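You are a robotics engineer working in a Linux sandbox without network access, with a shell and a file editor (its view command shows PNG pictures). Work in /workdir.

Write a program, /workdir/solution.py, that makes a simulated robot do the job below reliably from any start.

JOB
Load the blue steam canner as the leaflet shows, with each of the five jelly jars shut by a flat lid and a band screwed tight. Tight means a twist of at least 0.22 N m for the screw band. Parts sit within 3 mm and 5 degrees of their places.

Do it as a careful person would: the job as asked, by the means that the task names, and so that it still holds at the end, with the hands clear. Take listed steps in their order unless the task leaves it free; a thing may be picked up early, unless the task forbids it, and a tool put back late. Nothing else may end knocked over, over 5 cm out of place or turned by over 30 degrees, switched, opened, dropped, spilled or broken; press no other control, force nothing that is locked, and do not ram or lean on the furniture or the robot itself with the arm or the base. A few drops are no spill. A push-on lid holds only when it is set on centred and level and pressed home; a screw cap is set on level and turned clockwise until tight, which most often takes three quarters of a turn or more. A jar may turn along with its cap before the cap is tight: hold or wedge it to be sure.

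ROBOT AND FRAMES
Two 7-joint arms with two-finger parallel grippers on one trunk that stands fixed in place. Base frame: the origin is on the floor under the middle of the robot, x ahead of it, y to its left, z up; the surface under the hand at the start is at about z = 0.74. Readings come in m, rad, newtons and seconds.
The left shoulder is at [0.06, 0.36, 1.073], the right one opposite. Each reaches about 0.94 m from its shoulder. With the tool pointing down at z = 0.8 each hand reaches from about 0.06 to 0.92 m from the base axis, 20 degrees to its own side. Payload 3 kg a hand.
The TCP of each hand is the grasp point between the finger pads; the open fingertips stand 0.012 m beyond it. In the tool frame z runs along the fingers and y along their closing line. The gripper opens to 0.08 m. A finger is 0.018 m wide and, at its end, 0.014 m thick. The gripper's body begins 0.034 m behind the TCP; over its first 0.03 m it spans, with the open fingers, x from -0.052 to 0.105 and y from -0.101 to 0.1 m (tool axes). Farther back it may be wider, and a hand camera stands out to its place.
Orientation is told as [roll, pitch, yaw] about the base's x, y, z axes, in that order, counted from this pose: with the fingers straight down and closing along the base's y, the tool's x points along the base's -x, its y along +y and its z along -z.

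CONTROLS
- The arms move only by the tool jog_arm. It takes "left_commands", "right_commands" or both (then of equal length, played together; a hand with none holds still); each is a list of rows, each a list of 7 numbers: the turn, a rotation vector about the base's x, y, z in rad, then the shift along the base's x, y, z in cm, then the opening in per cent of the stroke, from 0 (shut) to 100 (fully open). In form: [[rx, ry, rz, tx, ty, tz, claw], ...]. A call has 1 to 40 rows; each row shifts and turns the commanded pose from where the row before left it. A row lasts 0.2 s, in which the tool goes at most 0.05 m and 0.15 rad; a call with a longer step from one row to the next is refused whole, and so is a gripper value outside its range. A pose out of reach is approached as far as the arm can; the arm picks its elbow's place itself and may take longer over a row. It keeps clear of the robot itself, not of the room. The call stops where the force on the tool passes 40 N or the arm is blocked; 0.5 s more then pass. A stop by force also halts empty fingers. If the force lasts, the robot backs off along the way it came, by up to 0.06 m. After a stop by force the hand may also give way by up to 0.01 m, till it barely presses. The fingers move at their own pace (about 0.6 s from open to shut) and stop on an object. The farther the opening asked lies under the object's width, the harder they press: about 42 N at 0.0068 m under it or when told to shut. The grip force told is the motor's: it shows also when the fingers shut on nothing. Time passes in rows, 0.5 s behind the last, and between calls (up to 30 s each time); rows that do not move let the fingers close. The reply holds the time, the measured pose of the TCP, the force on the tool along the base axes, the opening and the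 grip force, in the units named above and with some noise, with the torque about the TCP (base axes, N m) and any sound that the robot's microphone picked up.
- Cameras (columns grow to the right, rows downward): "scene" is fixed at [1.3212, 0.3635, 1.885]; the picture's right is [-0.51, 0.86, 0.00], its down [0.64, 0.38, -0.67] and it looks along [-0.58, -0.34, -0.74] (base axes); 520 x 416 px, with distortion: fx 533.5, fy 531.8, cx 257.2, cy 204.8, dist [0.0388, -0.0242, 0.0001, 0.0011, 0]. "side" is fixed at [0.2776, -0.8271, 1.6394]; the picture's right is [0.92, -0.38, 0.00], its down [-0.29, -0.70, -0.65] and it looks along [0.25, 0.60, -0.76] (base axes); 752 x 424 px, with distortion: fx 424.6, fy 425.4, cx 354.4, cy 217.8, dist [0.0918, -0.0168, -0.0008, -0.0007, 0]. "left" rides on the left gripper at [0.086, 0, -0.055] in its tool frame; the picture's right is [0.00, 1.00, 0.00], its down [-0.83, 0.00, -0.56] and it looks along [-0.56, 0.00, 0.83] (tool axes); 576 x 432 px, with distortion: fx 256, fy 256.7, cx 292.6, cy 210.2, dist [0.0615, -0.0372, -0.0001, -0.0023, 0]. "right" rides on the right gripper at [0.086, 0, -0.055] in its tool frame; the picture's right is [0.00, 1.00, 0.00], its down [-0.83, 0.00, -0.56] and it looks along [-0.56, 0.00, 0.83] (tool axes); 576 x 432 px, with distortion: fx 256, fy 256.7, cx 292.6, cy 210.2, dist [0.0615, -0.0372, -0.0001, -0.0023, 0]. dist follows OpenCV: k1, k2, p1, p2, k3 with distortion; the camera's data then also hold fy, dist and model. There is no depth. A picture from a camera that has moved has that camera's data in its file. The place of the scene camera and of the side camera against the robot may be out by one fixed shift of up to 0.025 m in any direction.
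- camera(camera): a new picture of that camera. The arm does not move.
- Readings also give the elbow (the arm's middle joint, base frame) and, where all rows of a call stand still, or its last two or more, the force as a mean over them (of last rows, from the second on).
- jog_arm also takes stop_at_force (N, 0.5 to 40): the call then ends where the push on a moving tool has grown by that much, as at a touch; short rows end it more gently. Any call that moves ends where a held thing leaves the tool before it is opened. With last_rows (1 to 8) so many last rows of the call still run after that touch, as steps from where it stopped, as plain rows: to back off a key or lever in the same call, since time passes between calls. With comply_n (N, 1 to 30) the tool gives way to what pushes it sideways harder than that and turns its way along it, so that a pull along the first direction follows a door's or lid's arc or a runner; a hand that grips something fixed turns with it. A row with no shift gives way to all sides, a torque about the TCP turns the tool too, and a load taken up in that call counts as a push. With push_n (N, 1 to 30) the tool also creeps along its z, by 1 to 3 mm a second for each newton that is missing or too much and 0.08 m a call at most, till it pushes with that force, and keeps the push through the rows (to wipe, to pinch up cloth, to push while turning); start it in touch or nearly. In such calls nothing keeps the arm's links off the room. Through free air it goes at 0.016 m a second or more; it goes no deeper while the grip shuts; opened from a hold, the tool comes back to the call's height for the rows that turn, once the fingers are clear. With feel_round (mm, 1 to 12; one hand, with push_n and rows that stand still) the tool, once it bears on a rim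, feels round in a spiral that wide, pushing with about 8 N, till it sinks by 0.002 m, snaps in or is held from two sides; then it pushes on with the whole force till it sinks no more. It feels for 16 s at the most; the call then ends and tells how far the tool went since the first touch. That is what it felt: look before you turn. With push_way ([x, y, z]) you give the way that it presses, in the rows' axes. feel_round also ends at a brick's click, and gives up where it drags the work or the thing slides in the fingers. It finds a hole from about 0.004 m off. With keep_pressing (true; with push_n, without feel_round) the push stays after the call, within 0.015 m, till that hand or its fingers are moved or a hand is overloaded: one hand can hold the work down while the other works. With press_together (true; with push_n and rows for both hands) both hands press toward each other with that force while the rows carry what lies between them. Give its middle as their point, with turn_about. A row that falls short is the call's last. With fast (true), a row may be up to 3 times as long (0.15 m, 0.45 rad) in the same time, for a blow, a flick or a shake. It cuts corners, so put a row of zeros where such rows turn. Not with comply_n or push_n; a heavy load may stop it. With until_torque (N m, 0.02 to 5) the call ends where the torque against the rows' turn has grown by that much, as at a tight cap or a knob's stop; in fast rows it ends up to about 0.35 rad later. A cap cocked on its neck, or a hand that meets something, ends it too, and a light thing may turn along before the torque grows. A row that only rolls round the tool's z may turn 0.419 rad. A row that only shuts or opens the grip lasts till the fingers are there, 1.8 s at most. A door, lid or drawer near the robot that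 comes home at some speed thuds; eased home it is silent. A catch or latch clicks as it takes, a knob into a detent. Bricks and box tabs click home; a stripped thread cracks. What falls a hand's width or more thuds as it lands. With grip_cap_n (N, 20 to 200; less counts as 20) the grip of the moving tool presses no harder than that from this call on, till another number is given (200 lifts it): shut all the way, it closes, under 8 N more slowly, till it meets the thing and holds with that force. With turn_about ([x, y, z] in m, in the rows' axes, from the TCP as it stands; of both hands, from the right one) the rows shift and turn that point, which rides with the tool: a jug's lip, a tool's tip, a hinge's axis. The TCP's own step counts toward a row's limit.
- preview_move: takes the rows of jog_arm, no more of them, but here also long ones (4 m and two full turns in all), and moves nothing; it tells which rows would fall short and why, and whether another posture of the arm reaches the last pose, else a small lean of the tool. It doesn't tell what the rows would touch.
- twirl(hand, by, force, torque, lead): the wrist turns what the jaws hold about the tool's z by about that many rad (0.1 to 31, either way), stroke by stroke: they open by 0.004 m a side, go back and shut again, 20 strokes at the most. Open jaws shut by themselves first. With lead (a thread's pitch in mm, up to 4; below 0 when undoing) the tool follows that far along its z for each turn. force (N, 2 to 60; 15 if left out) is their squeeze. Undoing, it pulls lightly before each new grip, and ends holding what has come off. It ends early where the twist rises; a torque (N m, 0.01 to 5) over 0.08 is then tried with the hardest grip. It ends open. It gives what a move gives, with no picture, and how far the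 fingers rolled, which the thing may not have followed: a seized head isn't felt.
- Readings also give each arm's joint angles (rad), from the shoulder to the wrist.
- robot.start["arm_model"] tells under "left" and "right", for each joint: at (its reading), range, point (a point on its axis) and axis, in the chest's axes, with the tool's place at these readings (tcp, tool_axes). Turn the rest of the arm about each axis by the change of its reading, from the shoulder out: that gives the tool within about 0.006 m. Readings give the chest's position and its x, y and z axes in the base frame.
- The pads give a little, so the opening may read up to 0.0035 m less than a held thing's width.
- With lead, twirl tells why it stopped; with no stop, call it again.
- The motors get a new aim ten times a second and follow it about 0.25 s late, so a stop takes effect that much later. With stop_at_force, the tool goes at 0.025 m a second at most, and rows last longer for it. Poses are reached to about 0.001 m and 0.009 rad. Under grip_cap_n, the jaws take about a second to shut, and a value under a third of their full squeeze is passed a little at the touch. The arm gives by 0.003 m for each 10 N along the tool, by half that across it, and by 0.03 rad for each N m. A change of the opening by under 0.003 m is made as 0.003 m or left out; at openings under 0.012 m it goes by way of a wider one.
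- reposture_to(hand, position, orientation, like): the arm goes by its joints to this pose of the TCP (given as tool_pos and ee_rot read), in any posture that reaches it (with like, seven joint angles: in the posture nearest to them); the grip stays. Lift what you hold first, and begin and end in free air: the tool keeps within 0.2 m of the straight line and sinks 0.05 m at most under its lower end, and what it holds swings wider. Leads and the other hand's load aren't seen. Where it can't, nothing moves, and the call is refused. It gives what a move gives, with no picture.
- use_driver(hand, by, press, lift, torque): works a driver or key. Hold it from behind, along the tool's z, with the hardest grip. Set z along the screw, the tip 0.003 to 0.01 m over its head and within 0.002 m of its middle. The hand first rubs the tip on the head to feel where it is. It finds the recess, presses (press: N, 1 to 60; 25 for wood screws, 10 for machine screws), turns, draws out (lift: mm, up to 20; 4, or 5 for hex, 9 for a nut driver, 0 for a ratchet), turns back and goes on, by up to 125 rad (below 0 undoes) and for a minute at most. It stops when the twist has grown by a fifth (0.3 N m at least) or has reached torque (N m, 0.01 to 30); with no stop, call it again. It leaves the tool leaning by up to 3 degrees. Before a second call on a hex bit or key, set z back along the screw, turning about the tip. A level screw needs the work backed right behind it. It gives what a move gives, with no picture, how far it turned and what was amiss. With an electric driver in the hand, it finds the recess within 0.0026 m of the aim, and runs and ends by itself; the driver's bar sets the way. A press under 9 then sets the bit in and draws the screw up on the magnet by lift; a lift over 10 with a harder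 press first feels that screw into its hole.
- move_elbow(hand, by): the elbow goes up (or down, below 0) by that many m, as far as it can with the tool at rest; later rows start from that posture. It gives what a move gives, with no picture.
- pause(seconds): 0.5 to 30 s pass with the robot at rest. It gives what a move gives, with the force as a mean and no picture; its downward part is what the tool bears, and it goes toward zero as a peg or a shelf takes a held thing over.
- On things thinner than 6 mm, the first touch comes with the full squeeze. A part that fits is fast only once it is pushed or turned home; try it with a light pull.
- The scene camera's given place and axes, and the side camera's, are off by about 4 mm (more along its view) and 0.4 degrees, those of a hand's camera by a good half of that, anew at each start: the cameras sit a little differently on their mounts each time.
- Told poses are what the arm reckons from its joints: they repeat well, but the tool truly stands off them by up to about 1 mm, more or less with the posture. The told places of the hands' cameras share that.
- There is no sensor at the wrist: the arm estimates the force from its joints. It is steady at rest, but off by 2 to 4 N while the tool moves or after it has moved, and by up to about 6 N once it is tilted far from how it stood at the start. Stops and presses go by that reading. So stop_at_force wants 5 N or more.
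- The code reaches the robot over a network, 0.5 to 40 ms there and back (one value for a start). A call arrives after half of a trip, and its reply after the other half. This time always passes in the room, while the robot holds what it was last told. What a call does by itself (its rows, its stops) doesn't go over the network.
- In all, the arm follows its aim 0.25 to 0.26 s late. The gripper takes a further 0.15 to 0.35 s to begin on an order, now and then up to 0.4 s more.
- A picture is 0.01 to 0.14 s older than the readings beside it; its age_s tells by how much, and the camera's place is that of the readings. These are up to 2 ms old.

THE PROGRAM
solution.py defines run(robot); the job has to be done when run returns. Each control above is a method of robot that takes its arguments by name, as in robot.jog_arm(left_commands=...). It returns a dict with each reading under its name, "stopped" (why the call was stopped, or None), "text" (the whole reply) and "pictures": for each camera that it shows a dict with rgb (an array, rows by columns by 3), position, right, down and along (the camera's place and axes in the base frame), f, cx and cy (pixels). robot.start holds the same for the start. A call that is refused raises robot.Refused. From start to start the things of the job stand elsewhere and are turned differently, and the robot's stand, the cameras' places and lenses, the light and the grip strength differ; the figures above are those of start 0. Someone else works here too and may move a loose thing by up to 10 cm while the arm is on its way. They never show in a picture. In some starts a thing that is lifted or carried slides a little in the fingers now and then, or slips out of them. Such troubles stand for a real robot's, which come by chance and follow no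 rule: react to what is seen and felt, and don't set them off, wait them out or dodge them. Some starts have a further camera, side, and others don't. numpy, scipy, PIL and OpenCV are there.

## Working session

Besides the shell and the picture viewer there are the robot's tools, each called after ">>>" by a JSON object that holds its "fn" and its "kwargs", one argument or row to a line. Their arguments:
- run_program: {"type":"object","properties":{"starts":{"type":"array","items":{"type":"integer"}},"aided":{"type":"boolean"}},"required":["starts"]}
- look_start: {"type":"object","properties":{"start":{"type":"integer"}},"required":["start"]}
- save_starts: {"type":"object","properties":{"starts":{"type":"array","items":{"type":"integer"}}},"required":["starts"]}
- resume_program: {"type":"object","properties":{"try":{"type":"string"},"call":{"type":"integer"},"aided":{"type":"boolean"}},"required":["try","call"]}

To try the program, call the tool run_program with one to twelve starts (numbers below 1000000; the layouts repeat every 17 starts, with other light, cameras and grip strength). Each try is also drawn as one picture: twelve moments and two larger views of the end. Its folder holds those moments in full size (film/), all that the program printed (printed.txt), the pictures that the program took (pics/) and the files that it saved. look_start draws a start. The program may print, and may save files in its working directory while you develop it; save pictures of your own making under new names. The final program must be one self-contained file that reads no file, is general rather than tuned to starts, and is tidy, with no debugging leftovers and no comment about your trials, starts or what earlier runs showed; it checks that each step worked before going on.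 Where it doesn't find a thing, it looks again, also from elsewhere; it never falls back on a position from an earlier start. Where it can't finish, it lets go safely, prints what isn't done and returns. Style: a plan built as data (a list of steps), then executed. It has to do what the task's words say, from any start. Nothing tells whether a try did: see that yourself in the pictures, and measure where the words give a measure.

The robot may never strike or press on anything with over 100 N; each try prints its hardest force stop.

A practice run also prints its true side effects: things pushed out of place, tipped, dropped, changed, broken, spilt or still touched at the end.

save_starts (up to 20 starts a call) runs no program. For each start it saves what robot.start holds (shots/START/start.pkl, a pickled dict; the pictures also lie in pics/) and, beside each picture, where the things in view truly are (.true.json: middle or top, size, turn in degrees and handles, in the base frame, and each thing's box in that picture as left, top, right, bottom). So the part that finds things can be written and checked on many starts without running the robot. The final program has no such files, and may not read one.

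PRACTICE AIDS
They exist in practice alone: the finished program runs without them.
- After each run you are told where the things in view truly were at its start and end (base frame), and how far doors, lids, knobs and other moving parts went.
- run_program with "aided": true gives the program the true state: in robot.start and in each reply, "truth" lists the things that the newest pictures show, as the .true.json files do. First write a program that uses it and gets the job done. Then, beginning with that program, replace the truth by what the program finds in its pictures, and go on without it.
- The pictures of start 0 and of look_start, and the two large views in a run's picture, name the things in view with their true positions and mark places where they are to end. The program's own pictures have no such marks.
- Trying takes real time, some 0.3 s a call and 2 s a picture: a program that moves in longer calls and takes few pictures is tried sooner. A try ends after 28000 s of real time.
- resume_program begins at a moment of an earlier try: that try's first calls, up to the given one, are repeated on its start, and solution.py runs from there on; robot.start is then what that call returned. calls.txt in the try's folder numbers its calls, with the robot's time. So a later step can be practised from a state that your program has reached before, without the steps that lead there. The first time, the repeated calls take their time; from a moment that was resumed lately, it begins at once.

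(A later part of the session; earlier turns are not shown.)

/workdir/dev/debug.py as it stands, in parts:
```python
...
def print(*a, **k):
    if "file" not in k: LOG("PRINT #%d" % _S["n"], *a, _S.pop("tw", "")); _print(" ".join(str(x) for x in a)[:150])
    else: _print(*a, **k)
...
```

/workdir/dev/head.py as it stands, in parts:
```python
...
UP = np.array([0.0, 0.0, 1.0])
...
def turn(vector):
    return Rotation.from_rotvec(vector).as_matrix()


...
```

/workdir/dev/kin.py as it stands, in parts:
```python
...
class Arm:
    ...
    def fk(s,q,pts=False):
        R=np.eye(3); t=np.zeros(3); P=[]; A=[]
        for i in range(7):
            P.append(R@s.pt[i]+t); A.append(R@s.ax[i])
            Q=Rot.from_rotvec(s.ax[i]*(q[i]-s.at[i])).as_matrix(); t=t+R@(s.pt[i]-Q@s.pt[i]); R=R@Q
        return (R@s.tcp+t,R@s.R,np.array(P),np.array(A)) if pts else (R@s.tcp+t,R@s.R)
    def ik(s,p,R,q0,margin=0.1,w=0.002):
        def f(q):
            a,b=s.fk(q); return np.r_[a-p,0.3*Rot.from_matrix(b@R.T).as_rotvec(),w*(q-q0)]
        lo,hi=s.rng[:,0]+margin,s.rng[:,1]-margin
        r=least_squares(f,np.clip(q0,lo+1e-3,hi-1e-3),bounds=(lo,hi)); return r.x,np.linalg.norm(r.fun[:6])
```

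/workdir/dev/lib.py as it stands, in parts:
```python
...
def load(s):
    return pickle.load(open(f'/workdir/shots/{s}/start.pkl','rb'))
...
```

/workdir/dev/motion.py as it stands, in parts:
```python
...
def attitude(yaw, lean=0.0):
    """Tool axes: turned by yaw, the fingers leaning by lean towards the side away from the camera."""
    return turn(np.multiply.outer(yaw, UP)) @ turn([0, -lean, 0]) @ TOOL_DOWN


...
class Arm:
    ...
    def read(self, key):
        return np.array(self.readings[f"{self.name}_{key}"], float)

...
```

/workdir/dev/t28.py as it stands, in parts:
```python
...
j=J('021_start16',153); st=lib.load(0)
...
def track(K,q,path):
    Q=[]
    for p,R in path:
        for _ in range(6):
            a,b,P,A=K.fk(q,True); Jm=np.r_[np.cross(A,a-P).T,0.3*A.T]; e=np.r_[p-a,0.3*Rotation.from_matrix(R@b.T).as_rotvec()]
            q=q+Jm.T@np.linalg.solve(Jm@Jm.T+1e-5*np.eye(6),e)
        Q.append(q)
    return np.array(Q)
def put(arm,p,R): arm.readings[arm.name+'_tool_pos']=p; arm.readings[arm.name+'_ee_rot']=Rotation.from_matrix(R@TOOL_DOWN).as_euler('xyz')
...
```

```bash
cd /workdir/dev; cat debug.py kin.py t28.py build.sh sm lg ed.py off.py xdrop.py; ls ../runs | tail -20
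```

```text
# ---- dev only
import pickle, time, functools, sys
_log = open("log.txt", "w"); _S = {"n": 0, "job": None, "tag": ""}
def LOG(*a):
    j = _S["job"]; print("%6.1f" % (j.left.readings["clock"] if j else 0), *a, file=_log, flush=True)
def _f(v):
    if isinstance(v, Arm): return v.name
    if isinstance(v, np.ndarray) and v.shape == (3, 3) and abs(np.linalg.det(v) - 1) < 0.01: return "A(%.2f,%.2f)" % (yaw_of(v), np.arcsin(np.clip(-v[2, 0], -1, 1)))
    if isinstance(v, (list, tuple)): return "[" + " ".join(_f(x) for x in v) + "]"
    if isinstance(v, np.ndarray): return str(np.round(v, 4)).replace("\n", "")
    if isinstance(v, float): return "%.4f" % v
    if callable(v) or isinstance(v, View): return "_"
    return str(v)
_N = {"pan": "pan", "rack": "rack", "knob": "rack", "jar": "jelly", "shut jar": "jelly", "lid": "sealing", "band": "band", "tight band": "band", "dome": "dome", "meter": "thermo", "thermometer": "thermo", "dial": "thermo"}
def TRUE(kind, near):
    ts = [t for t in _S["job"].left.readings.get("truth", []) if _N.get(kind, "?") in t["name"]]
    if not ts: return None
    return min(ts, key=lambda t: np.linalg.norm(np.array([*t["centre"][:2], t["foot_top_z"][0]]) - near))
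def TS(kind, near):
    t = TRUE(kind, near)
    return "" if not t else "true %s z%.3f yaw %d tilt %d" % (t["centre"][:2], t["foot_top_z"][0], t["yaw"], t["tilt"])
_init = Job.__init__
def __init(self, robot): _init(self, robot); _S["job"] = self
Job.__init__ = __init
_call = Arm.call
def __call(self, control, **k):
    r = _call(self, control, **k); _S["n"] += 1
    if control == "camera":
        pic = dict(r["pictures"][self.name]); pic["rgb"] = cv2.imencode(".png", pic["rgb"])[1]
        fr = sys._getframe(); names = []
        while fr: names.append(fr.f_code.co_name); fr = fr.f_back
        tag = next((n for n in names if n in ("survey", "calibrate_camera", "approach", "lower", "sight_round", "inspect", "gauge")), "check")
        pickle.dump({"pic": pic, "truth": r.get("truth"), "mount": self.camera.mount, "wood": self.camera.wood, "hand": self.name, "hold": self.hold and tuple(self.hold),
                     "state": {a: b for a, b in self.readings.items() if a not in ("pictures", "arm_model", "truth")}}, open("c%04d_%s_%s.pkl" % (_S["n"], _S["tag"], tag), "wb"))
    elif "out of reach" in r.get("text", ""): LOG("   #%d" % _S["n"], self.name, _f(self.pos), [l for l in r["text"].split("\n") if "out of reach" in l])
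    elif r.get("stopped") or control == "reposture_to" or "push_n" in k or "until_torque" in k:
        LOG("   #%d" % _S["n"], self.name, control, {a: b for a, b in k.items() if "commands" not in a}, _f(self.pos), "yaw %.2f" % yaw_of(self.axes), "F", self.read("contact_force"), "T", self.read("torque"), "w %.4f" % self.width, (r.get("stopped") or "")[:110])
    if "sound" in r.get("text", "") or "thud" in r.get("text", "") or "crack" in r.get("text", ""): LOG("   SOUND", [l for l in r["text"].split("\n") if "sound" in l or "thud" in l or "crack" in l])
    return r
Arm.call = __call
_locate = locate
def locate(view, kind, near, half):
    foot = _locate(view, kind, near, half)
    t = TRUE(kind, near if foot is None else foot); s = ""
    if t and foot is not None: s = "err %s z%.3f tilt %d" % (((foot[:2] - t["centre"][:2]) * 1e3).round(1), t["foot_top_z"][0], t["tilt"])
    LOG("#%d locate" % _S["n"], kind, "NONE near %s %s" % (_f(near), TS(kind, near)) if foot is None else "%s moved %s fit %.2f %s" % (_f(foot[:2]), ((foot - near)[:2] * 1e3).round(1), circle_fit(view, kind, foot[None])[0], s))
    return foot
_slide = slide_of
def slide_of(view, kind, foot):
    r = _slide(view, kind, foot); t = TRUE(kind, foot)
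    LOG("#%d slide" % _S["n"], kind, "%.1f" % (r * 1e3), "true %s tilt %d" % (((np.array([*t["centre"][:2], t["foot_top_z"][0]]) - foot) * 1e3).round(1), t["tilt"]) if t else ""); return r
def TM():
    t = TRUE("meter", np.zeros(3)); return "true %s tilt %d" % (t["centre"], t["tilt"]) if t else ""
_fm = find_body
def TB(kind, m):
    t = TRUE(kind, m); return "true %s tilt %d" % (t["centre"], t["tilt"]) if t else ""
def find_body(views, kind, near):
    f, d, s = _fm(views, kind, near); LOG("#%d find_body" % _S["n"], kind, "%.2f" % f, _f(d - 0.0185 * s * (kind == "thermometer")), "tilt %.1f" % np.degrees(np.arccos(s[2])), TB(kind, d)); return f, d, s
def _wrap(cls, name, after=None):
    f = getattr(cls, name)
    def g(self, *a, **k):
        r = f(self, *a, **k); LOG("#%d" % _S["n"], name, _f(a) if name != "lower" else a[0].hold.kind, "->", _f(r) if r is not None else "", after(self, *a) if after else ""); return r
    setattr(cls, name, g)
for _n in ("choose", "serve", "turn_rack", "sight_pocket", "find_loose", "sight_round"): _wrap(Job, _n)
_wrap(Job, "calibrate_camera", lambda j, a: "%s %s yaw %.1f %s" % ((a.camera.mount[:3] * 1e3).round(1), np.degrees(a.camera.mount[3:]).round(2), np.degrees(j.rack_yaw), TS("rack", j.pan)))
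_wrap(Job, "grasp", lambda j, a, k, p, w: "at %s w %.4f %s" % (_f(a.pos), a.width, TS(k, p - 0.02 * UP)))
_wrap(Job, "lower", lambda j, a, s, *r: "at %s left %.1f %s" % (_f(a.pos), 1e3 * (a.pos[2] - a.hold.drop - s[2]), TS(a.hold.kind, s)))
_wrap(Job, "twist", lambda j, a, s: "%s %s | %s" % (_S.pop("tw", ""), TS("band", a.pos), TS("jar", a.pos)))
_tf = Job.twist_felt
def __tf(j, n):
    r = _tf(j, n); _S["tw"] = _S.get("tw", "") + " %.2f" % r; return r
Job.twist_felt = __tf
_fr = Job.follow_rack
def __fr(j, v, angles):
    y = j.rack_yaw; _fr(j, v, angles); LOG("#%d follow_rack %.0f of %.0f yaw %.0f" % (_S["n"], np.degrees(j.rack_yaw - y), np.degrees(angles[-1] / 1.1), np.degrees(j.rack_yaw) % 72), TS("rack", j.pan), [(1e3 * apart(f, TRUE("jar", f)["centre"])).round(1) for f, s in zip(j.jars, j.pockets) if s != "empty" and TRUE("jar", f)])
Job.follow_rack = __fr
_g = Job.gauge
def __g(j, a, k, d0, s0):
    d, s = _g(j, a, k, d0, s0); m = a.pos + a.axes @ (d - 0.0185 * s * (k == "thermometer")); LOG("#%d gauge" % _S["n"], _f(d0), _f(s0), "->", _f(d), _f(s), _f(m), "tilt %.1f" % np.degrees(np.arccos((a.axes @ s)[2])), TB(k, m)); return d, s
Job.gauge = __g
_wrap(Job, "grip_across"); _wrap(Job, "set_aside", lambda j, a, *r: _f([a.hold.origin, a.hold.axes])); _wrap(Job, "insert_meter", lambda *a: TM())
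_carry = carry_out
def carry_out(robot, job, step):
    _S["tag"] = step.name.replace(" ", "-")[:8].strip("-"); t = time.process_time(); LOG("STEP #%d" % _S["n"], step.name); r = _carry(robot, job, step); LOG("   cpu %.1f" % (time.process_time() - t)); return r
_print = print
def print(*a, **k):
    if "file" not in k: LOG("PRINT #%d" % _S["n"], *a, _S.pop("tw", "")); _print(" ".join(str(x) for x in a)[:150])
    else: _print(*a, **k)
np.set_printoptions(suppress=True, legacy="1.25") if np.__version__ >= "2" else np.set_printoptions(suppress=True)

import glob as _glob
_carry2 = carry_out
def _save(job, step):
    d = {k: v for k, v in job.__dict__.items() if k not in ("left", "right", "views")}
    arms = {a.name: (a.camera.mount, a.camera.wood, a.hold and tuple(a.hold), a.opening) for a in (job.left, job.right)}
    pickle.dump((step.name, d, arms, job.left.readings["arm_model"]), open("state_%04d.pkl" % _S["n"], "wb"))
def carry_out(robot, job, step):
    _save(job, step); return _carry2(robot, job, step)
def restore(robot, folder, call):
    name, d, arms, model = pickle.load(open("/workdir/runs/%s/state_%04d.pkl" % (folder, call), "rb"))
    class R:
        start = {**robot.start, "arm_model": model}
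        def __getattr__(self, k): return getattr(robot, k)
    job = Job(R()); job.__dict__.update(d); _S["n"] = call
    for a in (job.left, job.right): a.camera.mount, a.camera.wood, h, a.opening = arms[a.name]; a.hold = h and Hold(*h)
    return name, job
def resume(robot, folder, call, count=99):
    name, job = restore(robot, folder, call); plan = make_plan(job); i = [s.name for s in plan].index(name)
    ok = all(carry_out(robot, job, s) for s in plan[i:i + count]); job.let_go(); print("resumed:", ok)
_run = run
def run(robot):
    try: _run(robot)
    except Exception:
        import traceback; LOG(traceback.format_exc()); _print("CRASH", traceback.format_exc()[-200:])
import numpy as np
from scipy.spatial.transform import Rotation as Rot
from scipy.optimize import least_squares
class Arm:
    def __init__(s,st,h):
        m=st['arm_model'][h]; s.at=np.array(m['at']); s.rng=np.array(m['range']); s.pt=np.array(m['point'])+st['chest position']; s.ax=np.array(m['axis']); s.ax/=np.linalg.norm(s.ax,axis=1)[:,None]
        s.tcp=np.array(m['tcp'])+st['chest position']; s.R=np.array(m['tool_axes']).T
    def fk(s,q,pts=False):
        R=np.eye(3); t=np.zeros(3); P=[]; A=[]
        for i in range(7):
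            P.append(R@s.pt[i]+t); A.append(R@s.ax[i])
            Q=Rot.from_rotvec(s.ax[i]*(q[i]-s.at[i])).as_matrix(); t=t+R@(s.pt[i]-Q@s.pt[i]); R=R@Q
        return (R@s.tcp+t,R@s.R,np.array(P),np.array(A)) if pts else (R@s.tcp+t,R@s.R)
    def ik(s,p,R,q0,margin=0.1,w=0.002):
        def f(q):
            a,b=s.fk(q); return np.r_[a-p,0.3*Rot.from_matrix(b@R.T).as_rotvec(),w*(q-q0)]
        lo,hi=s.rng[:,0]+margin,s.rng[:,1]-margin
        r=least_squares(f,np.clip(q0,lo+1e-3,hi-1e-3),bounds=(lo,hi)); return r.x,np.linalg.norm(r.fun[:6])
exec(open('/workdir/dev/off.py').read())
import kin
j=J('021_start16',153); st=lib.load(0)
ns={**globals()}; exec(compile(open('/workdir/dev/job_v3.py').read(),'o','exec'),ns); old=ns['Job'].route
def track(K,q,path):
    Q=[]
    for p,R in path:
        for _ in range(6):
            a,b,P,A=K.fk(q,True); Jm=np.r_[np.cross(A,a-P).T,0.3*A.T]; e=np.r_[p-a,0.3*Rotation.from_matrix(R@b.T).as_rotvec()]
            q=q+Jm.T@np.linalg.solve(Jm@Jm.T+1e-5*np.eye(6),e)
        Q.append(q)
    return np.array(Q)
def put(arm,p,R): arm.readings[arm.name+'_tool_pos']=p; arm.readings[arm.name+'_ee_rot']=Rotation.from_matrix(R@TOOL_DOWN).as_euler('xyz')
for arm in (j.left,j.right):
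  K=kin.Arm(st,arm.name)
  for px in (0.583,0.81):
    j.pan=np.array([px,0,.74])
    for tag,lean,roll,z in (('flat',1.57,-.785,1.),('meter',1.35,0,1.),('tight',1.57,0,.93),('jar',.785,0,.895)):
      out=''
      for route in (old,Job.route):
        put(arm,arm.home,attitude(0)); q,_=K.ik(arm.home,attitude(0),np.array(EASY_POSTURE))
        R=attitude(-arm.side*np.pi/2,lean)@turn(roll*UP); p=np.array([px-.17,0,z])-.09*R[:,2]
        Q=track(K,q,route(j,arm,p,R)+[(p+.085*R[:,2],R)]); 
        out+=' | min j6 %.2f margin %.2f end %s'%(Q[:,5].min(),np.minimum(Q-K.rng[:,0],K.rng[:,1]-Q).min(),Q[-1].round(1))
      print(arm.name[0],px,tag,out)
#!/bin/bash
# build.sh [debug [extra.py | RUN CALL [COUNT]]]
cd /workdir/dev
{ cat head.py consts.py; echo; cat view.py; echo; cat find.py motion.py job.py plan.py
  [ "$1" = debug ] && cat debug.py
  if [ -n "$3" ]; then echo "def run(robot): resume(robot, '$2', $3, ${4:-99})"; elif [ -n "$2" ]; then cat $2; fi; } > ../solution.py
python3 -c "import ast;ast.parse(open('/workdir/solution.py').read())" && wc -l ../solution.py
#!/bin/bash
# summary of a run's troubles
for d in /workdir/runs/$1*; do echo "== $(basename $d) $(grep -c STEP $d/log.txt) steps; twists: $(grep ' twist ' $d/log.txt | sed -e 's/true.*//' -e 's/.*->//' | awk '{m=0; for(i=2;i<=NF;i++) if($i+0>m) m=$i+0; printf "%s/%d ", m, NF-1}')"; grep -e PRINT -e SOUND -e "out of reach" -e NONE -e reposture $d/log.txt | sed -e 's/  */ /g' | cut -c1-${2:-150} | head -${3:-12}; done
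#!/bin/bash
# lg run from_call to_call
awk -v a=$2 -v b=$3 '{ if (match($0,/#[0-9]+/)) n=substr($0,RSTART+1,RLENGTH-1)+0; if (n>=a && n<=b) print }' /workdir/runs/$1/log.txt | grep -v -e find_loose -e ' cpu ' | sed -e 's/stopped in row \([0-9]*\) ([a-z]* hand): the force on the tool chang.*/touch\1/' -e 's/  */ /g' -e 's/jog_arm //' -e "s/'stop_at_force': /f/" | cut -c1-${4:-190}
def sub(f, a, b):
    f='/workdir/dev/'+f; s=open(f).read(); assert s.count(a)==1,(f,a,s.count(a)); open(f,'w').write(s.replace(a,b))
def cut(f, a, b, new=''):
    f='/workdir/dev/'+f; s=open(f).read(); i=s.index(a); j=s.index(b,i) if b else len(s); open(f,'w').write(s[:i]+new+s[j:])
exec(open('/workdir/dev/dv.py').read())
for _f in ('motion','job'): exec(compile(open(f'/workdir/dev/{_f}.py').read(),_f,'exec'))
def J(folder,call):
    name,d,arms,model=pickle.load(open('/workdir/runs/%s/state_%04d.pkl'%(folder,call),'rb'))
    class R: start={**lib.load(0),'arm_model':model}
    j=Job(R()); j.__dict__.update(d); return j
_low = Job.lower; _D = {"drop": None}
CASES = {"lid 1": (1, 0.0, 0), "lid 2": (0, 0.022, 0), "lid 3": (1, 0.026, 0), "lid 4": (0, 0.043, 0), "lid 5": (1, 0.043, 0),
         "band 1": (1, 0.06, 0), "band 2": (1, 0.042, 0), "band 3": (0, 0.04, 0), "band 4": (1, 0.0, 0), "band 5": (0, None, 1)}
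def __low(j, arm, seat, axes, hover, *a):
    if _D["drop"]:
        (flip, off, edge), _D["drop"] = _D["drop"], None; kind = arm.hold.kind; part = PARTS[kind]; depth = part.grip - BODIES[kind].half
        spot = np.array([0.401 + (off or 0), -0.131, RAIL + 0.016]) if off is not None else np.array([0.45, 0.1, TABLE + 0.032])
        if off and off > 0.05: spot = np.array([0.45, 0.05, 0.757])
        if flip:
            g = Job.gauge; Job.gauge = lambda j, a, k, m, x: (m, x)
            arm = j.hand_over(arm, kind, depth * UP, UP, 0.0, depth, part.width)[0]; Job.gauge = g
        arm.hold = Hold(kind, 0, spot, attitude(0.0 if off and kind == "lid" or kind == "band" and off else np.pi / 2 * -arm.side, 0))
        if edge:
            arm.hold = Hold(kind, 0, spot + 0.03 * UP, attitude(np.pi, -1.35))
        j.let_go(); j.right.look()
        LOG("DROPPED", kind, [(t["centre"], t["tilt"]) for t in j.left.readings["truth"] if _N[kind] in t["name"] and t["centre"][2] < 0.8])
        _D["spot"] = spot
        raise Trouble("dropped")
    return _low(j, arm, seat, axes, hover, *a)
Job.lower = __low
_choose = Job.choose
def __choose(j, arm, picks, *a):
    n = int(np.argmin(apart(picks, _D.get("spot", (0.401, -0.131)))))
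    return (n, *_choose(j, arm, [picks[n]], *a)[1:])
Job.choose = __choose
def run(robot):
    name, job = restore(robot, FOLDER, CALL); plan = make_plan(job); i = [s.name for s in plan].index(name)
    for s in plan[i:]:
        if "on its jar" in s.name:
            _D["drop"] = CASES[s.name[:-11]]; _D.pop("spot", 0)
            if not carry_out(robot, job, s): break
    job.let_go()
020_start2
020_start3
021_start10
021_start12
021_start13
021_start14
021_start15
021_start16
021_start2
021_start3
022_start10
023_start10
024_start15
025_start15
026_start1
027_start1
028_start15
029_start16
030_start16
031_start16
```

```bash
cd /workdir/dev; python3 -c "
import lib,numpy as np
st=lib.load(0)
np.set_printoptions(suppress=True,precision=3)
for h in ('left','right'):
    m=st['arm_model'][h]
    for k in m: print(h,k,np.array(m[k]).round(3).tolist())
"; python3 t28.py; cat x5.py; cat dv.py | head -80
```

```text
left at [0.246, -0.253, 0.132, 2.393, 0.039, 1.0, 0.352]
left range [[-2.862, 2.862], [-1.728, 1.728], [-2.862, 2.862], [0.105, 3.037], [-2.862, 2.862], [-0.576, 3.124], [-3.648, 2.077]]
left point [[0.06, 0.36, 0.0], [0.06, 0.36, 0.0], [-0.017, 0.379, 0.306], [0.057, 0.349, 0.326], [0.401, 0.22, 0.188], [0.401, 0.22, 0.188], [0.484, 0.189, 0.081]]
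left axis [[0.0, 0.0, -1.0], [0.243, 0.97, 0.0], [0.243, -0.061, -0.968], [0.365, 0.93, 0.033], [-0.79, 0.29, 0.54], [0.345, 0.939, -0.0], [0.0, 0.0, 1.0]]
l 0.583 flat  | min j6 0.42 margin 0.09 end [ 2.1 -1.1 -1.6  2.6  1.6  0.4 -2.1] | min j6 0.88 margin 0.26 end [ 1.3  0.1 -0.9  2.6  2.   1.4 -1.9]
l 0.583 meter  | min j6 -0.11 margin -0.03 end [ 2.1 -1.4 -1.6  2.7  0.2 -0.1 -1.7] | min j6 0.81 margin 0.26 end [ 1.9 -0.2 -1.4  2.6  1.8  0.9 -2.6]
l 0.583 tight  | min j6 -0.28 margin -0.10 end [ 2.  -1.8 -2.   2.7 -0.2 -0.  -1.8] | min j6 0.55 margin 0.26 end [ 2.2 -1.1 -1.8  2.5  1.6  0.6 -3. ]
l 0.583 jar  | min j6 -0.04 margin 0.09 end [ 2.4 -0.7 -1.7  2.6  0.9 -0.  -1.9] | min j6 -0.04 margin 0.09 end [ 2.4 -0.7 -1.7  2.6  0.9 -0.  -1.9]
l 0.81 flat  | min j6 0.62 margin 0.34 end [ 0.7  0.6 -0.5  1.9  1.9  1.6 -1.6] | min j6 0.91 margin 0.37 end [ 0.   0.6  0.3  1.9  1.7  1.3 -1.7]
l 0.81 meter  | min j6 0.22 margin 0.27 end [ 2.5 -0.9 -1.9  1.9  0.9  0.6 -2.1] | min j6 0.95 margin 0.37 end [ 0.2  0.5  0.2  1.9  1.6  1.1 -2.3]
l 0.81 tight  | min j6 -0.14 margin 0.13 end [ 2.4 -1.6 -1.8  1.9  0.3  0.4 -2. ] | min j6 0.91 margin 0.37 end [ 0.1  0.7  0.2  1.8  1.7  1.3 -2.6]
l 0.81 jar  | min j6 0.43 margin 0.34 end [ 0.6  0.6 -0.2  1.8  1.3  0.8 -2.1] | min j6 0.43 margin 0.34 end [ 0.6  0.6 -0.2  1.8  1.3  0.8 -2.1]
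r 0.583 flat  | min j6 -0.98 margin -0.40 end [ 2.5 -1.  -2.2  2.4 -1.6 -0.8 -0.8] | min j6 0.03 margin 0.18 end [ 2.1 -1.5 -1.6  2.6  1.1  0.  -3.5]
r 0.583 meter  | min j6 -0.11 margin -0.03 end [ 2.1 -1.4 -1.6  2.7  0.2 -0.1 -1.7] | min j6 0.81 margin 0.26 end [ 1.9 -0.2 -1.4  2.6  1.8  0.9 -2.6]
r 0.583 tight  | min j6 -0.28 margin -0.10 end [ 2.  -1.8 -2.   2.7 -0.2 -0.  -1.8] | min j6 0.55 margin 0.26 end [ 2.2 -1.1 -1.8  2.5  1.6  0.6 -3. ]
r 0.583 jar  | min j6 -0.04 margin 0.09 end [ 2.4 -0.7 -1.7  2.6  0.9 -0.  -1.9] | min j6 -0.04 margin 0.09 end [ 2.4 -0.7 -1.7  2.6  0.9 -0.  -1.9]
r 0.81 flat  | min j6 -0.44 margin -0.39 end [ 2.3 -2.1 -1.5  1.9 -0.8  0.6 -1.9] | min j6 0.91 margin 0.37 end [ 0.1  0.5  0.2  1.9  1.7  1.3 -3.2]
r 0.81 meter  | min j6 0.22 margin 0.27 end [ 2.5 -0.9 -1.9  1.9  0.9  0.6 -2.1] | min j6 0.95 margin 0.37 end [ 0.2  0.5  0.2  1.9  1.6  1.1 -2.3]
r 0.81 tight  | min j6 -0.14 margin 0.13 end [ 2.4 -1.6 -1.8  1.9  0.3  0.4 -2. ] | min j6 0.91 margin 0.37 end [ 0.1  0.7  0.2  1.8  1.7  1.3 -2.6]
r 0.81 jar  | min j6 0.43 margin 0.34 end [ 0.6  0.6 -0.2  1.8  1.3  0.8 -2.1] | min j6 0.43 margin 0.34 end [ 0.6  0.6 -0.2  1.8  1.3  0.8 -2.1]
def run(robot):
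    name, job = restore(robot, "021_start16", 153); arm = job.left; arm.opening = 0
    def T(tag, control, **k):
        try: r = arm.call(control, hand="left", **k); LOG(tag, "ok", arm.read("joint angles"), arm.pos, arm.read("elbow")); return True
        except robot.Refused as e: LOG(tag, "refused", str(e)[:100])
    LOG(arm.read("joint angles"), arm.pos, arm.read("elbow"))
    for p in ([0.42, 0.42, 1.2], [0.55, 0.3, 1.1], [0.7, 0.3, 1.1], [0.3, 0.55, 1.05]):
        if T(p, "reposture_to", position=p, orientation=[0, 0, 0], like=EASY_POSTURE): break
    T("any", "reposture_to", position=[0.42, 0.42, 1.05], orientation=[0, 0, 0])
    T("like", "reposture_to", position=[0.42, 0.42, 1.05], orientation=[0, 0, 0], like=EASY_POSTURE)
    T("elbow", "move_elbow", by=0.3)
    T("like", "reposture_to", position=[0.42, 0.42, 1.05], orientation=[0, 0, 0], like=EASY_POSTURE)
import sys,os,pickle,glob; sys.path.insert(0,'/workdir/dev')
import lib
from lib import pk,save,grid
for _f in ('head','consts','view','find'):
    if os.path.exists(f'/workdir/dev/{_f}.py'): exec(compile(open(f'/workdir/dev/{_f}.py').read(),_f,'exec'))
def hand(p):
    d=lambda h:np.linalg.norm(np.array(p['state'][h+'_tool_pos'])-p['pic']['position']); return min(('left','right'),key=d)
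WOOD={}
def V(p,mount=np.zeros(6),run=None):
    h=hand(p); s=p['state']; cam=Camera(); cam.mount=mount
    if run:
        if (run,h) not in WOOD:
            q=sorted(glob.glob(f'/workdir/runs/{run}/p*_{h}_*.pkl'))[0]; q=pickle.load(open(q,'rb')); c=Camera(); View(q['pic'],c,np.array(q['state'][h+'_tool_pos']),Rotation.from_euler('xyz',q['state'][h+'_ee_rot']).as_matrix()@TOOL_DOWN,.08); WOOD[run,h]=c.wood
        cam.wood=WOOD[run,h]
    return View(p['pic'],cam,np.array(s[h+'_tool_pos']),Rotation.from_euler('xyz',s[h+'_ee_rot']).as_matrix()@TOOL_DOWN,s[h+'_width'])
def TT(p,name): return [t for t in p['truth'] if name in t['name']]
def TC(p,name): return [np.array(t['centre']) for t in TT(p,name)]
S11=(17,19,20,21,30,18,22,23,28,31,32,26)
def draw(v,curves,k=2,col=(0,255,0)):
    im=cv2.resize(v.picture['rgb'],None,fx=k,fy=k,interpolation=cv2.INTER_CUBIC)
    for u,w in ((v.pixels(np.concatenate([np.reshape(c,(-1,3)) for c in curves]))+.5)*k-.5) if len(curves) else []:
        if abs(u)<1e4 and abs(w)<1e4: cv2.circle(im,(int(round(u)),int(round(w))),1,col,-1)
    return im
def truecal(run,h):
    f=f'/workdir/dev/cache_{run}_{h}.pkl'
    if os.path.exists(f): return pickle.load(open(f,'rb'))
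    D=[]
    for p in pk(run,f'p*_{h}_*.pkl'):
        t=TT(p,'rack')[0]; c=np.array(t['centre']); z=.751 if c[2]<.773 else .755
        if c[2]>.777 or np.linalg.norm(c-p['pic']['position'])>.27: continue
        v=V(p); d=dark_dots(v,at(c,z),.1); H=rack_holes([*c[:2],np.radians(t['yaw']-18)],z)
        if len(d) and len(match(d,H,.006)[0])>=13: D.append((v,v.pixels(d),H,z))
    x=np.zeros(6+3*len(D))
    if not D: return x
    def HH(x,k,H): c=H.mean(0); q=x[6+3*k:9+3*k]; return (H-c)@turn([0,0,q[2]]).T+c+[q[0],q[1],0]
    for g in (.007,.003):
        M=[]
        for k,(v,uv,H,z) in enumerate(D): v.remount(x[:6]); M.append(match(v.ground(uv,z),HH(x,k,H),g))
        def fn(x):
            for v,*_ in D: v.remount(x[:6])
            return np.concatenate([(v.pixels(HH(x,k,H)[i])-uv[d]).ravel()*.3 for k,((v,uv,H,z),(d,i)) in enumerate(zip(D,M))]+[x[:3]/.006,x[3:6]/.008,x[6:]/np.tile([.0005,.0005,.005],len(D))])
        x=least_squares(fn,x,loss='soft_l1',x_scale=.001).x
    pickle.dump(x[:6],open(f,'wb')); return x[:6]
R9=[f'009_start{s}' for s in (1,2,3,4,6,9)]; R11=[f'011_start{s}' for s in S11]
def views(runs,pat):
    for r in runs:
        for f in sorted(glob.glob(f'/workdir/runs/{r}/{pat}')):
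            p=pickle.load(open(f,'rb')); p['name']=r[:3]+'_'+r.split('start')[1]+'/'+os.path.basename(f)[:-4]; yield p,V(p,truecal(r,hand(p)),r)
def nearest(p,v,name): return min(TC(p,name),key=lambda c:apart(c,v.tcp))
def shots(ss):
    for s in ss:
        st=lib.load(s); T=lib.alltruth(s)
        for h in ('left','right'):
            p={'pic':st['pictures'][h],'state':st,'truth':T,'name':f'shot{s}/{h}'}; yield p,V(p)

NAME={'pan':'pan','rack':'rack','jar':'jelly','lid':'sealing','band':'band','dome':'dome'}
FOOT={'pan':.74,'rack':.74,'jar':.74,'lid':.758,'band':.74,'dome':.74}
np.set_printoptions(linewidth=200,suppress=True)
def C(f):
    p=pickle.load(open(f,'rb')); p['pic']['rgb']=cv2.imdecode(p['pic']['rgb'],1); p['name']=f.split('runs/')[1][:-4].replace('start','')
    h=p['hand']; s=p['state']; cam=Camera(); cam.mount=p['mount']; cam.wood=p['wood']
    return p,View(p['pic'],cam,np.array(s[h+'_tool_pos']),Rotation.from_euler('xyz',s[h+'_ee_rot']).as_matrix()@TOOL_DOWN,s[h+'_width'])
def CS(pat): return (C(f) for f in sorted(glob.glob('/workdir/runs/'+pat+'.pkl')))
def show(pats,n=3,name='a',k=1):
    ims=[]
    for pat in pats:
        for p,v in CS(pat):
            im=p['pic']['rgb'].copy(); cv2.putText(im,p['name'],(5,20),0,.55,(255,255,0),2); ims.append(im)
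    save(name,grid(ims,n),k)
def meter_curves(d,a):
    u=unit(np.cross(a,[.6,.7,.4])); w=np.cross(a,u); x,y,_=ring(DIAL_RADIUS,0,30).T; rim=x[:,None]*u+y[:,None]*w
    return [d+rim-DIAL_HALF*a,d+rim+DIAL_HALF*a,d+np.linspace(0,STEM_TIP,10)[:,None]*a]
def meter_crop(v,d,a,h=50,k=4):
    im=cv2.copyMakeBorder(draw(v,meter_curves(d,a),k),999,999,999,999,0); u,w=(v.pixels(d+.01*a)*k).astype(int).clip(-500,2500)+999; return im[w-h*k:w+h*k,u-h*k:u+h*k]Traceback (most recent call last):
  File "<string>", line 7, in <module>
    for k in m: print(h,k,np.array(m[k]).round(3).tolist())
                          ~~~~~~~~~~~~~~~~~~~~^^^
numpy._core._exceptions._UFuncOutputCastingError: Cannot cast ufunc 'multiply' output from dtype('float64') to dtype('bool') with casting rule 'same_kind'
```

```bash
cd /workdir/dev; cat > t29.py <<'E'
exec(open('/workdir/dev/t28.py').read().split('for arm in (j.left')[0])
for like in ([0.1,0.5,0.2,2.2,1.8,1.3,-2.4],[-0.6,0.5,0.9,2.2,1.8,1.3,-2.4],[0.6,0.5,-0.3,2.2,1.8,1.3,-2.4]):
 print(like)
 for arm in (j.left,):
  K=kin.Arm(st,arm.name)
  for px in (0.583,0.68,0.81):
    for tag,lean,roll,z in (('flat',1.57,-1.57,1.),('meter',1.3,0,1.),('tight',1.57,0,.93),('jar',.785,0,.895)):
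        R=attitude(-arm.side*np.pi/2,lean)@turn(roll*UP); p=np.array([px-.17,0,z]); lobby=np.array([px-.17,arm.side*.25,1.05])
        q0,e=K.ik(lobby,R,np.array(like)); put(arm,lobby,R)
        path=arm.path([(p-.09*R[:,2],R),(p,R),(p-.09*R[:,2],R),(lobby,R)],.02)
        Q=track(K,q0,path); k=np.argmin([np.linalg.norm(a-p) for a,_ in path])
        print(px,tag,q0.round(1),'min j6 %.2f margin %.2f'%(Q[:,5].min(),np.minimum(Q-K.rng[:,0],K.rng[:,1]-Q).min()),Q[k].round(1),'elbow',K.fk(Q[k],True)[2][3].round(2))
E
python3 t29.py
```

```text
[0.1, 0.5, 0.2, 2.2, 1.8, 1.3, -2.4]
0.583 flat [-0.2 -0.1 -0.1  2.7  1.3  1.7 -1. ] min j6 1.35 margin 0.31 [ 0.2  0.1  0.3  2.6  2.   1.4 -1.1] elbow [0.15 0.32 1.38]
0.583 meter [-0.2 -0.3 -0.   2.7  1.2  1.5 -2.4] min j6 1.06 margin 0.29 [ 0.2 -0.1  0.4  2.6  1.9  1.1 -2.5] elbow [0.11 0.32 1.39]
0.583 tight [-0.2 -0.1 -0.1  2.7  1.3  1.7 -2.6] min j6 1.38 margin 0.32 [ 0.2  0.3  0.3  2.5  2.   1.4 -2.9] elbow [0.22 0.31 1.35]
0.583 jar [-0.2 -0.5  0.2  2.7  1.   1.2 -2.1] min j6 0.47 margin 0.30 [ 0.1  0.2  0.6  2.5  1.6  0.5 -2.4] elbow [0.17 0.3  1.37]
0.68 flat [-0.2  0.1 -0.1  2.4  1.4  1.7 -0.9] min j6 1.34 margin 0.61 [ 0.1  0.3  0.2  2.3  1.9  1.3 -1.1] elbow [0.22 0.32 1.36]
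0.68 meter [-0.1 -0.  -0.   2.4  1.3  1.5 -2.4] min j6 1.06 margin 0.59 [ 0.2  0.2  0.3  2.3  1.7  1.1 -2.5] elbow [0.18 0.32 1.37]
0.68 tight [-0.2  0.1 -0.1  2.4  1.4  1.7 -2.5] min j6 1.35 margin 0.62 [ 0.1  0.4  0.2  2.3  1.8  1.3 -2.8] elbow [0.26 0.31 1.32]
0.68 jar [-0.1 -0.2  0.1  2.4  0.9  1.1 -2.1] min j6 0.52 margin 0.59 [ 0.2  0.3  0.4  2.3  1.3  0.5 -2.2] elbow [0.22 0.3  1.35]
0.81 flat [-0.2  0.4 -0.   2.   1.4  1.7 -0.8] min j6 1.32 margin 1.05 [ 0.1  0.5  0.2  1.9  1.7  1.3 -0.9] elbow [0.29 0.31 1.3 ]
0.81 meter [-0.1  0.3 -0.   2.   1.3  1.5 -2.3] min j6 1.09 margin 1.04 [ 0.2  0.5  0.2  1.9  1.6  1.1 -2.3] elbow [0.27 0.31 1.32]
0.81 tight [-0.2  0.4 -0.   2.   1.4  1.7 -2.4] min j6 1.32 margin 1.04 [ 0.1  0.7  0.2  1.8  1.7  1.3 -2.6] elbow [0.32 0.31 1.27]
0.81 jar [ 0.   0.2 -0.1  2.   0.9  1.2 -2. ] min j6 0.69 margin 1.03 [ 0.3  0.6  0.2  1.9  1.1  0.7 -2. ] elbow [0.28 0.28 1.3 ]
[-0.6, 0.5, 0.9, 2.2, 1.8, 1.3, -2.4]
0.583 flat [-0.9 -0.2  0.6  2.7  1.3  1.8 -1. ] min j6 1.29 margin 0.31 [-0.5  0.1  1.   2.6  1.9  1.3 -1.2] elbow [0.16 0.34 1.38]
0.583 meter [-0.8 -0.3  0.5  2.7  1.3  1.7 -2.5] min j6 1.12 margin 0.30 [-0.5 -0.1  1.   2.6  1.9  1.1 -2.5] elbow [0.1  0.3  1.39]
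0.583 tight [-0.8 -0.2  0.5  2.7  1.3  1.8 -2.6] min j6 1.17 margin 0.32 [-0.4  0.4  0.8  2.5  1.9  1.2 -2.9] elbow [0.25 0.38 1.34]
0.583 jar [-0.7 -0.6  0.6  2.7  1.1  1.4 -2.2] min j6 0.23 margin 0.31 [-0.5  0.4  1.3  2.5  1.5  0.2 -2.4] elbow [0.23 0.36 1.35]
0.68 flat [-0.9  0.1  0.6  2.4  1.3  1.6 -0.9] min j6 1.13 margin 0.60 [-0.5  0.4  0.9  2.3  1.7  1.1 -1.1] elbow [0.24 0.38 1.34]
0.68 meter [-0.8 -0.   0.7  2.4  1.3  1.5 -2.4] min j6 0.92 margin 0.59 [-0.5  0.3  0.9  2.3  1.6  0.9 -2.5] elbow [0.2  0.36 1.37]
0.68 tight [-0.9  0.1  0.7  2.4  1.3  1.6 -2.5] min j6 1.06 margin 0.62 [-0.4  0.6  0.8  2.3  1.7  1.1 -2.8] elbow [0.29 0.4  1.3 ]
0.68 jar [-0.8 -0.3  0.7  2.4  1.   1.3 -2.2] min j6 0.30 margin 0.60 [-0.3  0.5  1.   2.3  1.1  0.3 -2.1] elbow [0.26 0.36 1.33]
0.81 flat [-0.7  0.5  0.6  2.   1.3  1.5 -0.8] min j6 1.07 margin 1.04 [-0.3  0.7  0.7  1.9  1.5  1.1 -0.9] elbow [0.31 0.39 1.28]
0.81 meter [-0.7  0.4  0.6  2.   1.1  1.3 -2.2] min j6 0.85 margin 1.02 [-0.3  0.6  0.8  1.9  1.3  0.9 -2.3] elbow [0.29 0.38 1.3 ]
0.81 tight [-0.8  0.5  0.6  2.   1.3  1.5 -2.3] min j6 1.02 margin 0.88 [-0.3  0.8  0.7  1.8  1.4  1.  -2.6] elbow [0.34 0.4  1.24]
0.81 jar [-0.6  0.2  0.6  2.   0.8  1.1 -2. ] min j6 0.50 margin 1.01 [-0.1  0.7  0.7  1.9  0.7  0.5 -1.8] elbow [0.31 0.34 1.28]
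[0.6, 0.5, -0.3, 2.2, 1.8, 1.3, -2.4]
0.583 flat [ 0.2 -0.2 -0.5  2.7  1.3  1.7 -1. ] min j6 1.38 margin 0.31 [ 0.6  0.1 -0.2  2.6  2.   1.4 -1.1] elbow [0.15 0.31 1.38]
0.583 meter [ 0.2 -0.3 -0.4  2.7  1.1  1.4 -2.4] min j6 1.04 margin 0.29 [ 0.6 -0.1 -0.1  2.6  1.9  1.  -2.5] elbow [0.12 0.33 1.39]
0.583 tight [ 0.3 -0.2 -0.6  2.7  1.3  1.7 -2.6] min j6 1.49 margin 0.32 [ 0.6  0.3 -0.2  2.6  2.   1.5 -2.8] elbow [0.2  0.27 1.35]
0.583 jar [ 0.1 -0.5 -0.1  2.7  0.8  1.1 -2. ] min j6 0.53 margin 0.29 [ 0.5  0.1  0.2  2.5  1.7  0.5 -2.4] elbow [0.16 0.28 1.38]
0.68 flat [ 0.3  0.1 -0.6  2.4  1.4  1.8 -1. ] min j6 1.44 margin 0.61 [ 0.6  0.3 -0.3  2.3  1.9  1.4 -1. ] elbow [0.2  0.28 1.36]
0.68 meter [ 0.4 -0.  -0.5  2.4  1.2  1.5 -2.4] min j6 1.13 margin 0.59 [ 0.7  0.2 -0.2  2.3  1.8  1.1 -2.5] elbow [0.17 0.3  1.37]
0.68 tight [ 0.3  0.1 -0.6  2.4  1.4  1.8 -2.5] min j6 1.51 margin 0.62 [ 0.6  0.4 -0.2  2.3  2.   1.5 -2.7] elbow [0.24 0.26 1.32]
0.68 jar [ 0.3 -0.2 -0.3  2.4  0.8  1.1 -2.1] min j6 0.64 margin 0.58 [ 0.6  0.3 -0.   2.2  1.4  0.6 -2.2] elbow [0.2  0.26 1.35]
0.81 flat [ 0.2  0.5 -0.5  2.   1.6  1.9 -0.8] min j6 1.49 margin 0.98 [ 0.5  0.5 -0.3  1.9  1.9  1.5 -0.9] elbow [0.27 0.26 1.3 ]
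0.81 meter [ 0.3  0.4 -0.5  2.   1.4  1.6 -2.3] min j6 1.26 margin 1.04 [ 0.6  0.5 -0.3  1.9  1.7  1.3 -2.3] elbow [0.25 0.26 1.32]
0.81 tight [ 0.2  0.5 -0.5  2.   1.6  1.9 -2.4] min j6 1.52 margin 0.96 [ 0.5  0.7 -0.2  1.9  1.9  1.5 -2.5] elbow [0.3  0.25 1.27]
0.81 jar [ 0.5  0.2 -0.6  2.   1.   1.3 -2.1] min j6 0.88 margin 1.04 [ 0.7  0.6 -0.3  1.8  1.4  0.9 -2.1] elbow [0.26 0.22 1.29]
```

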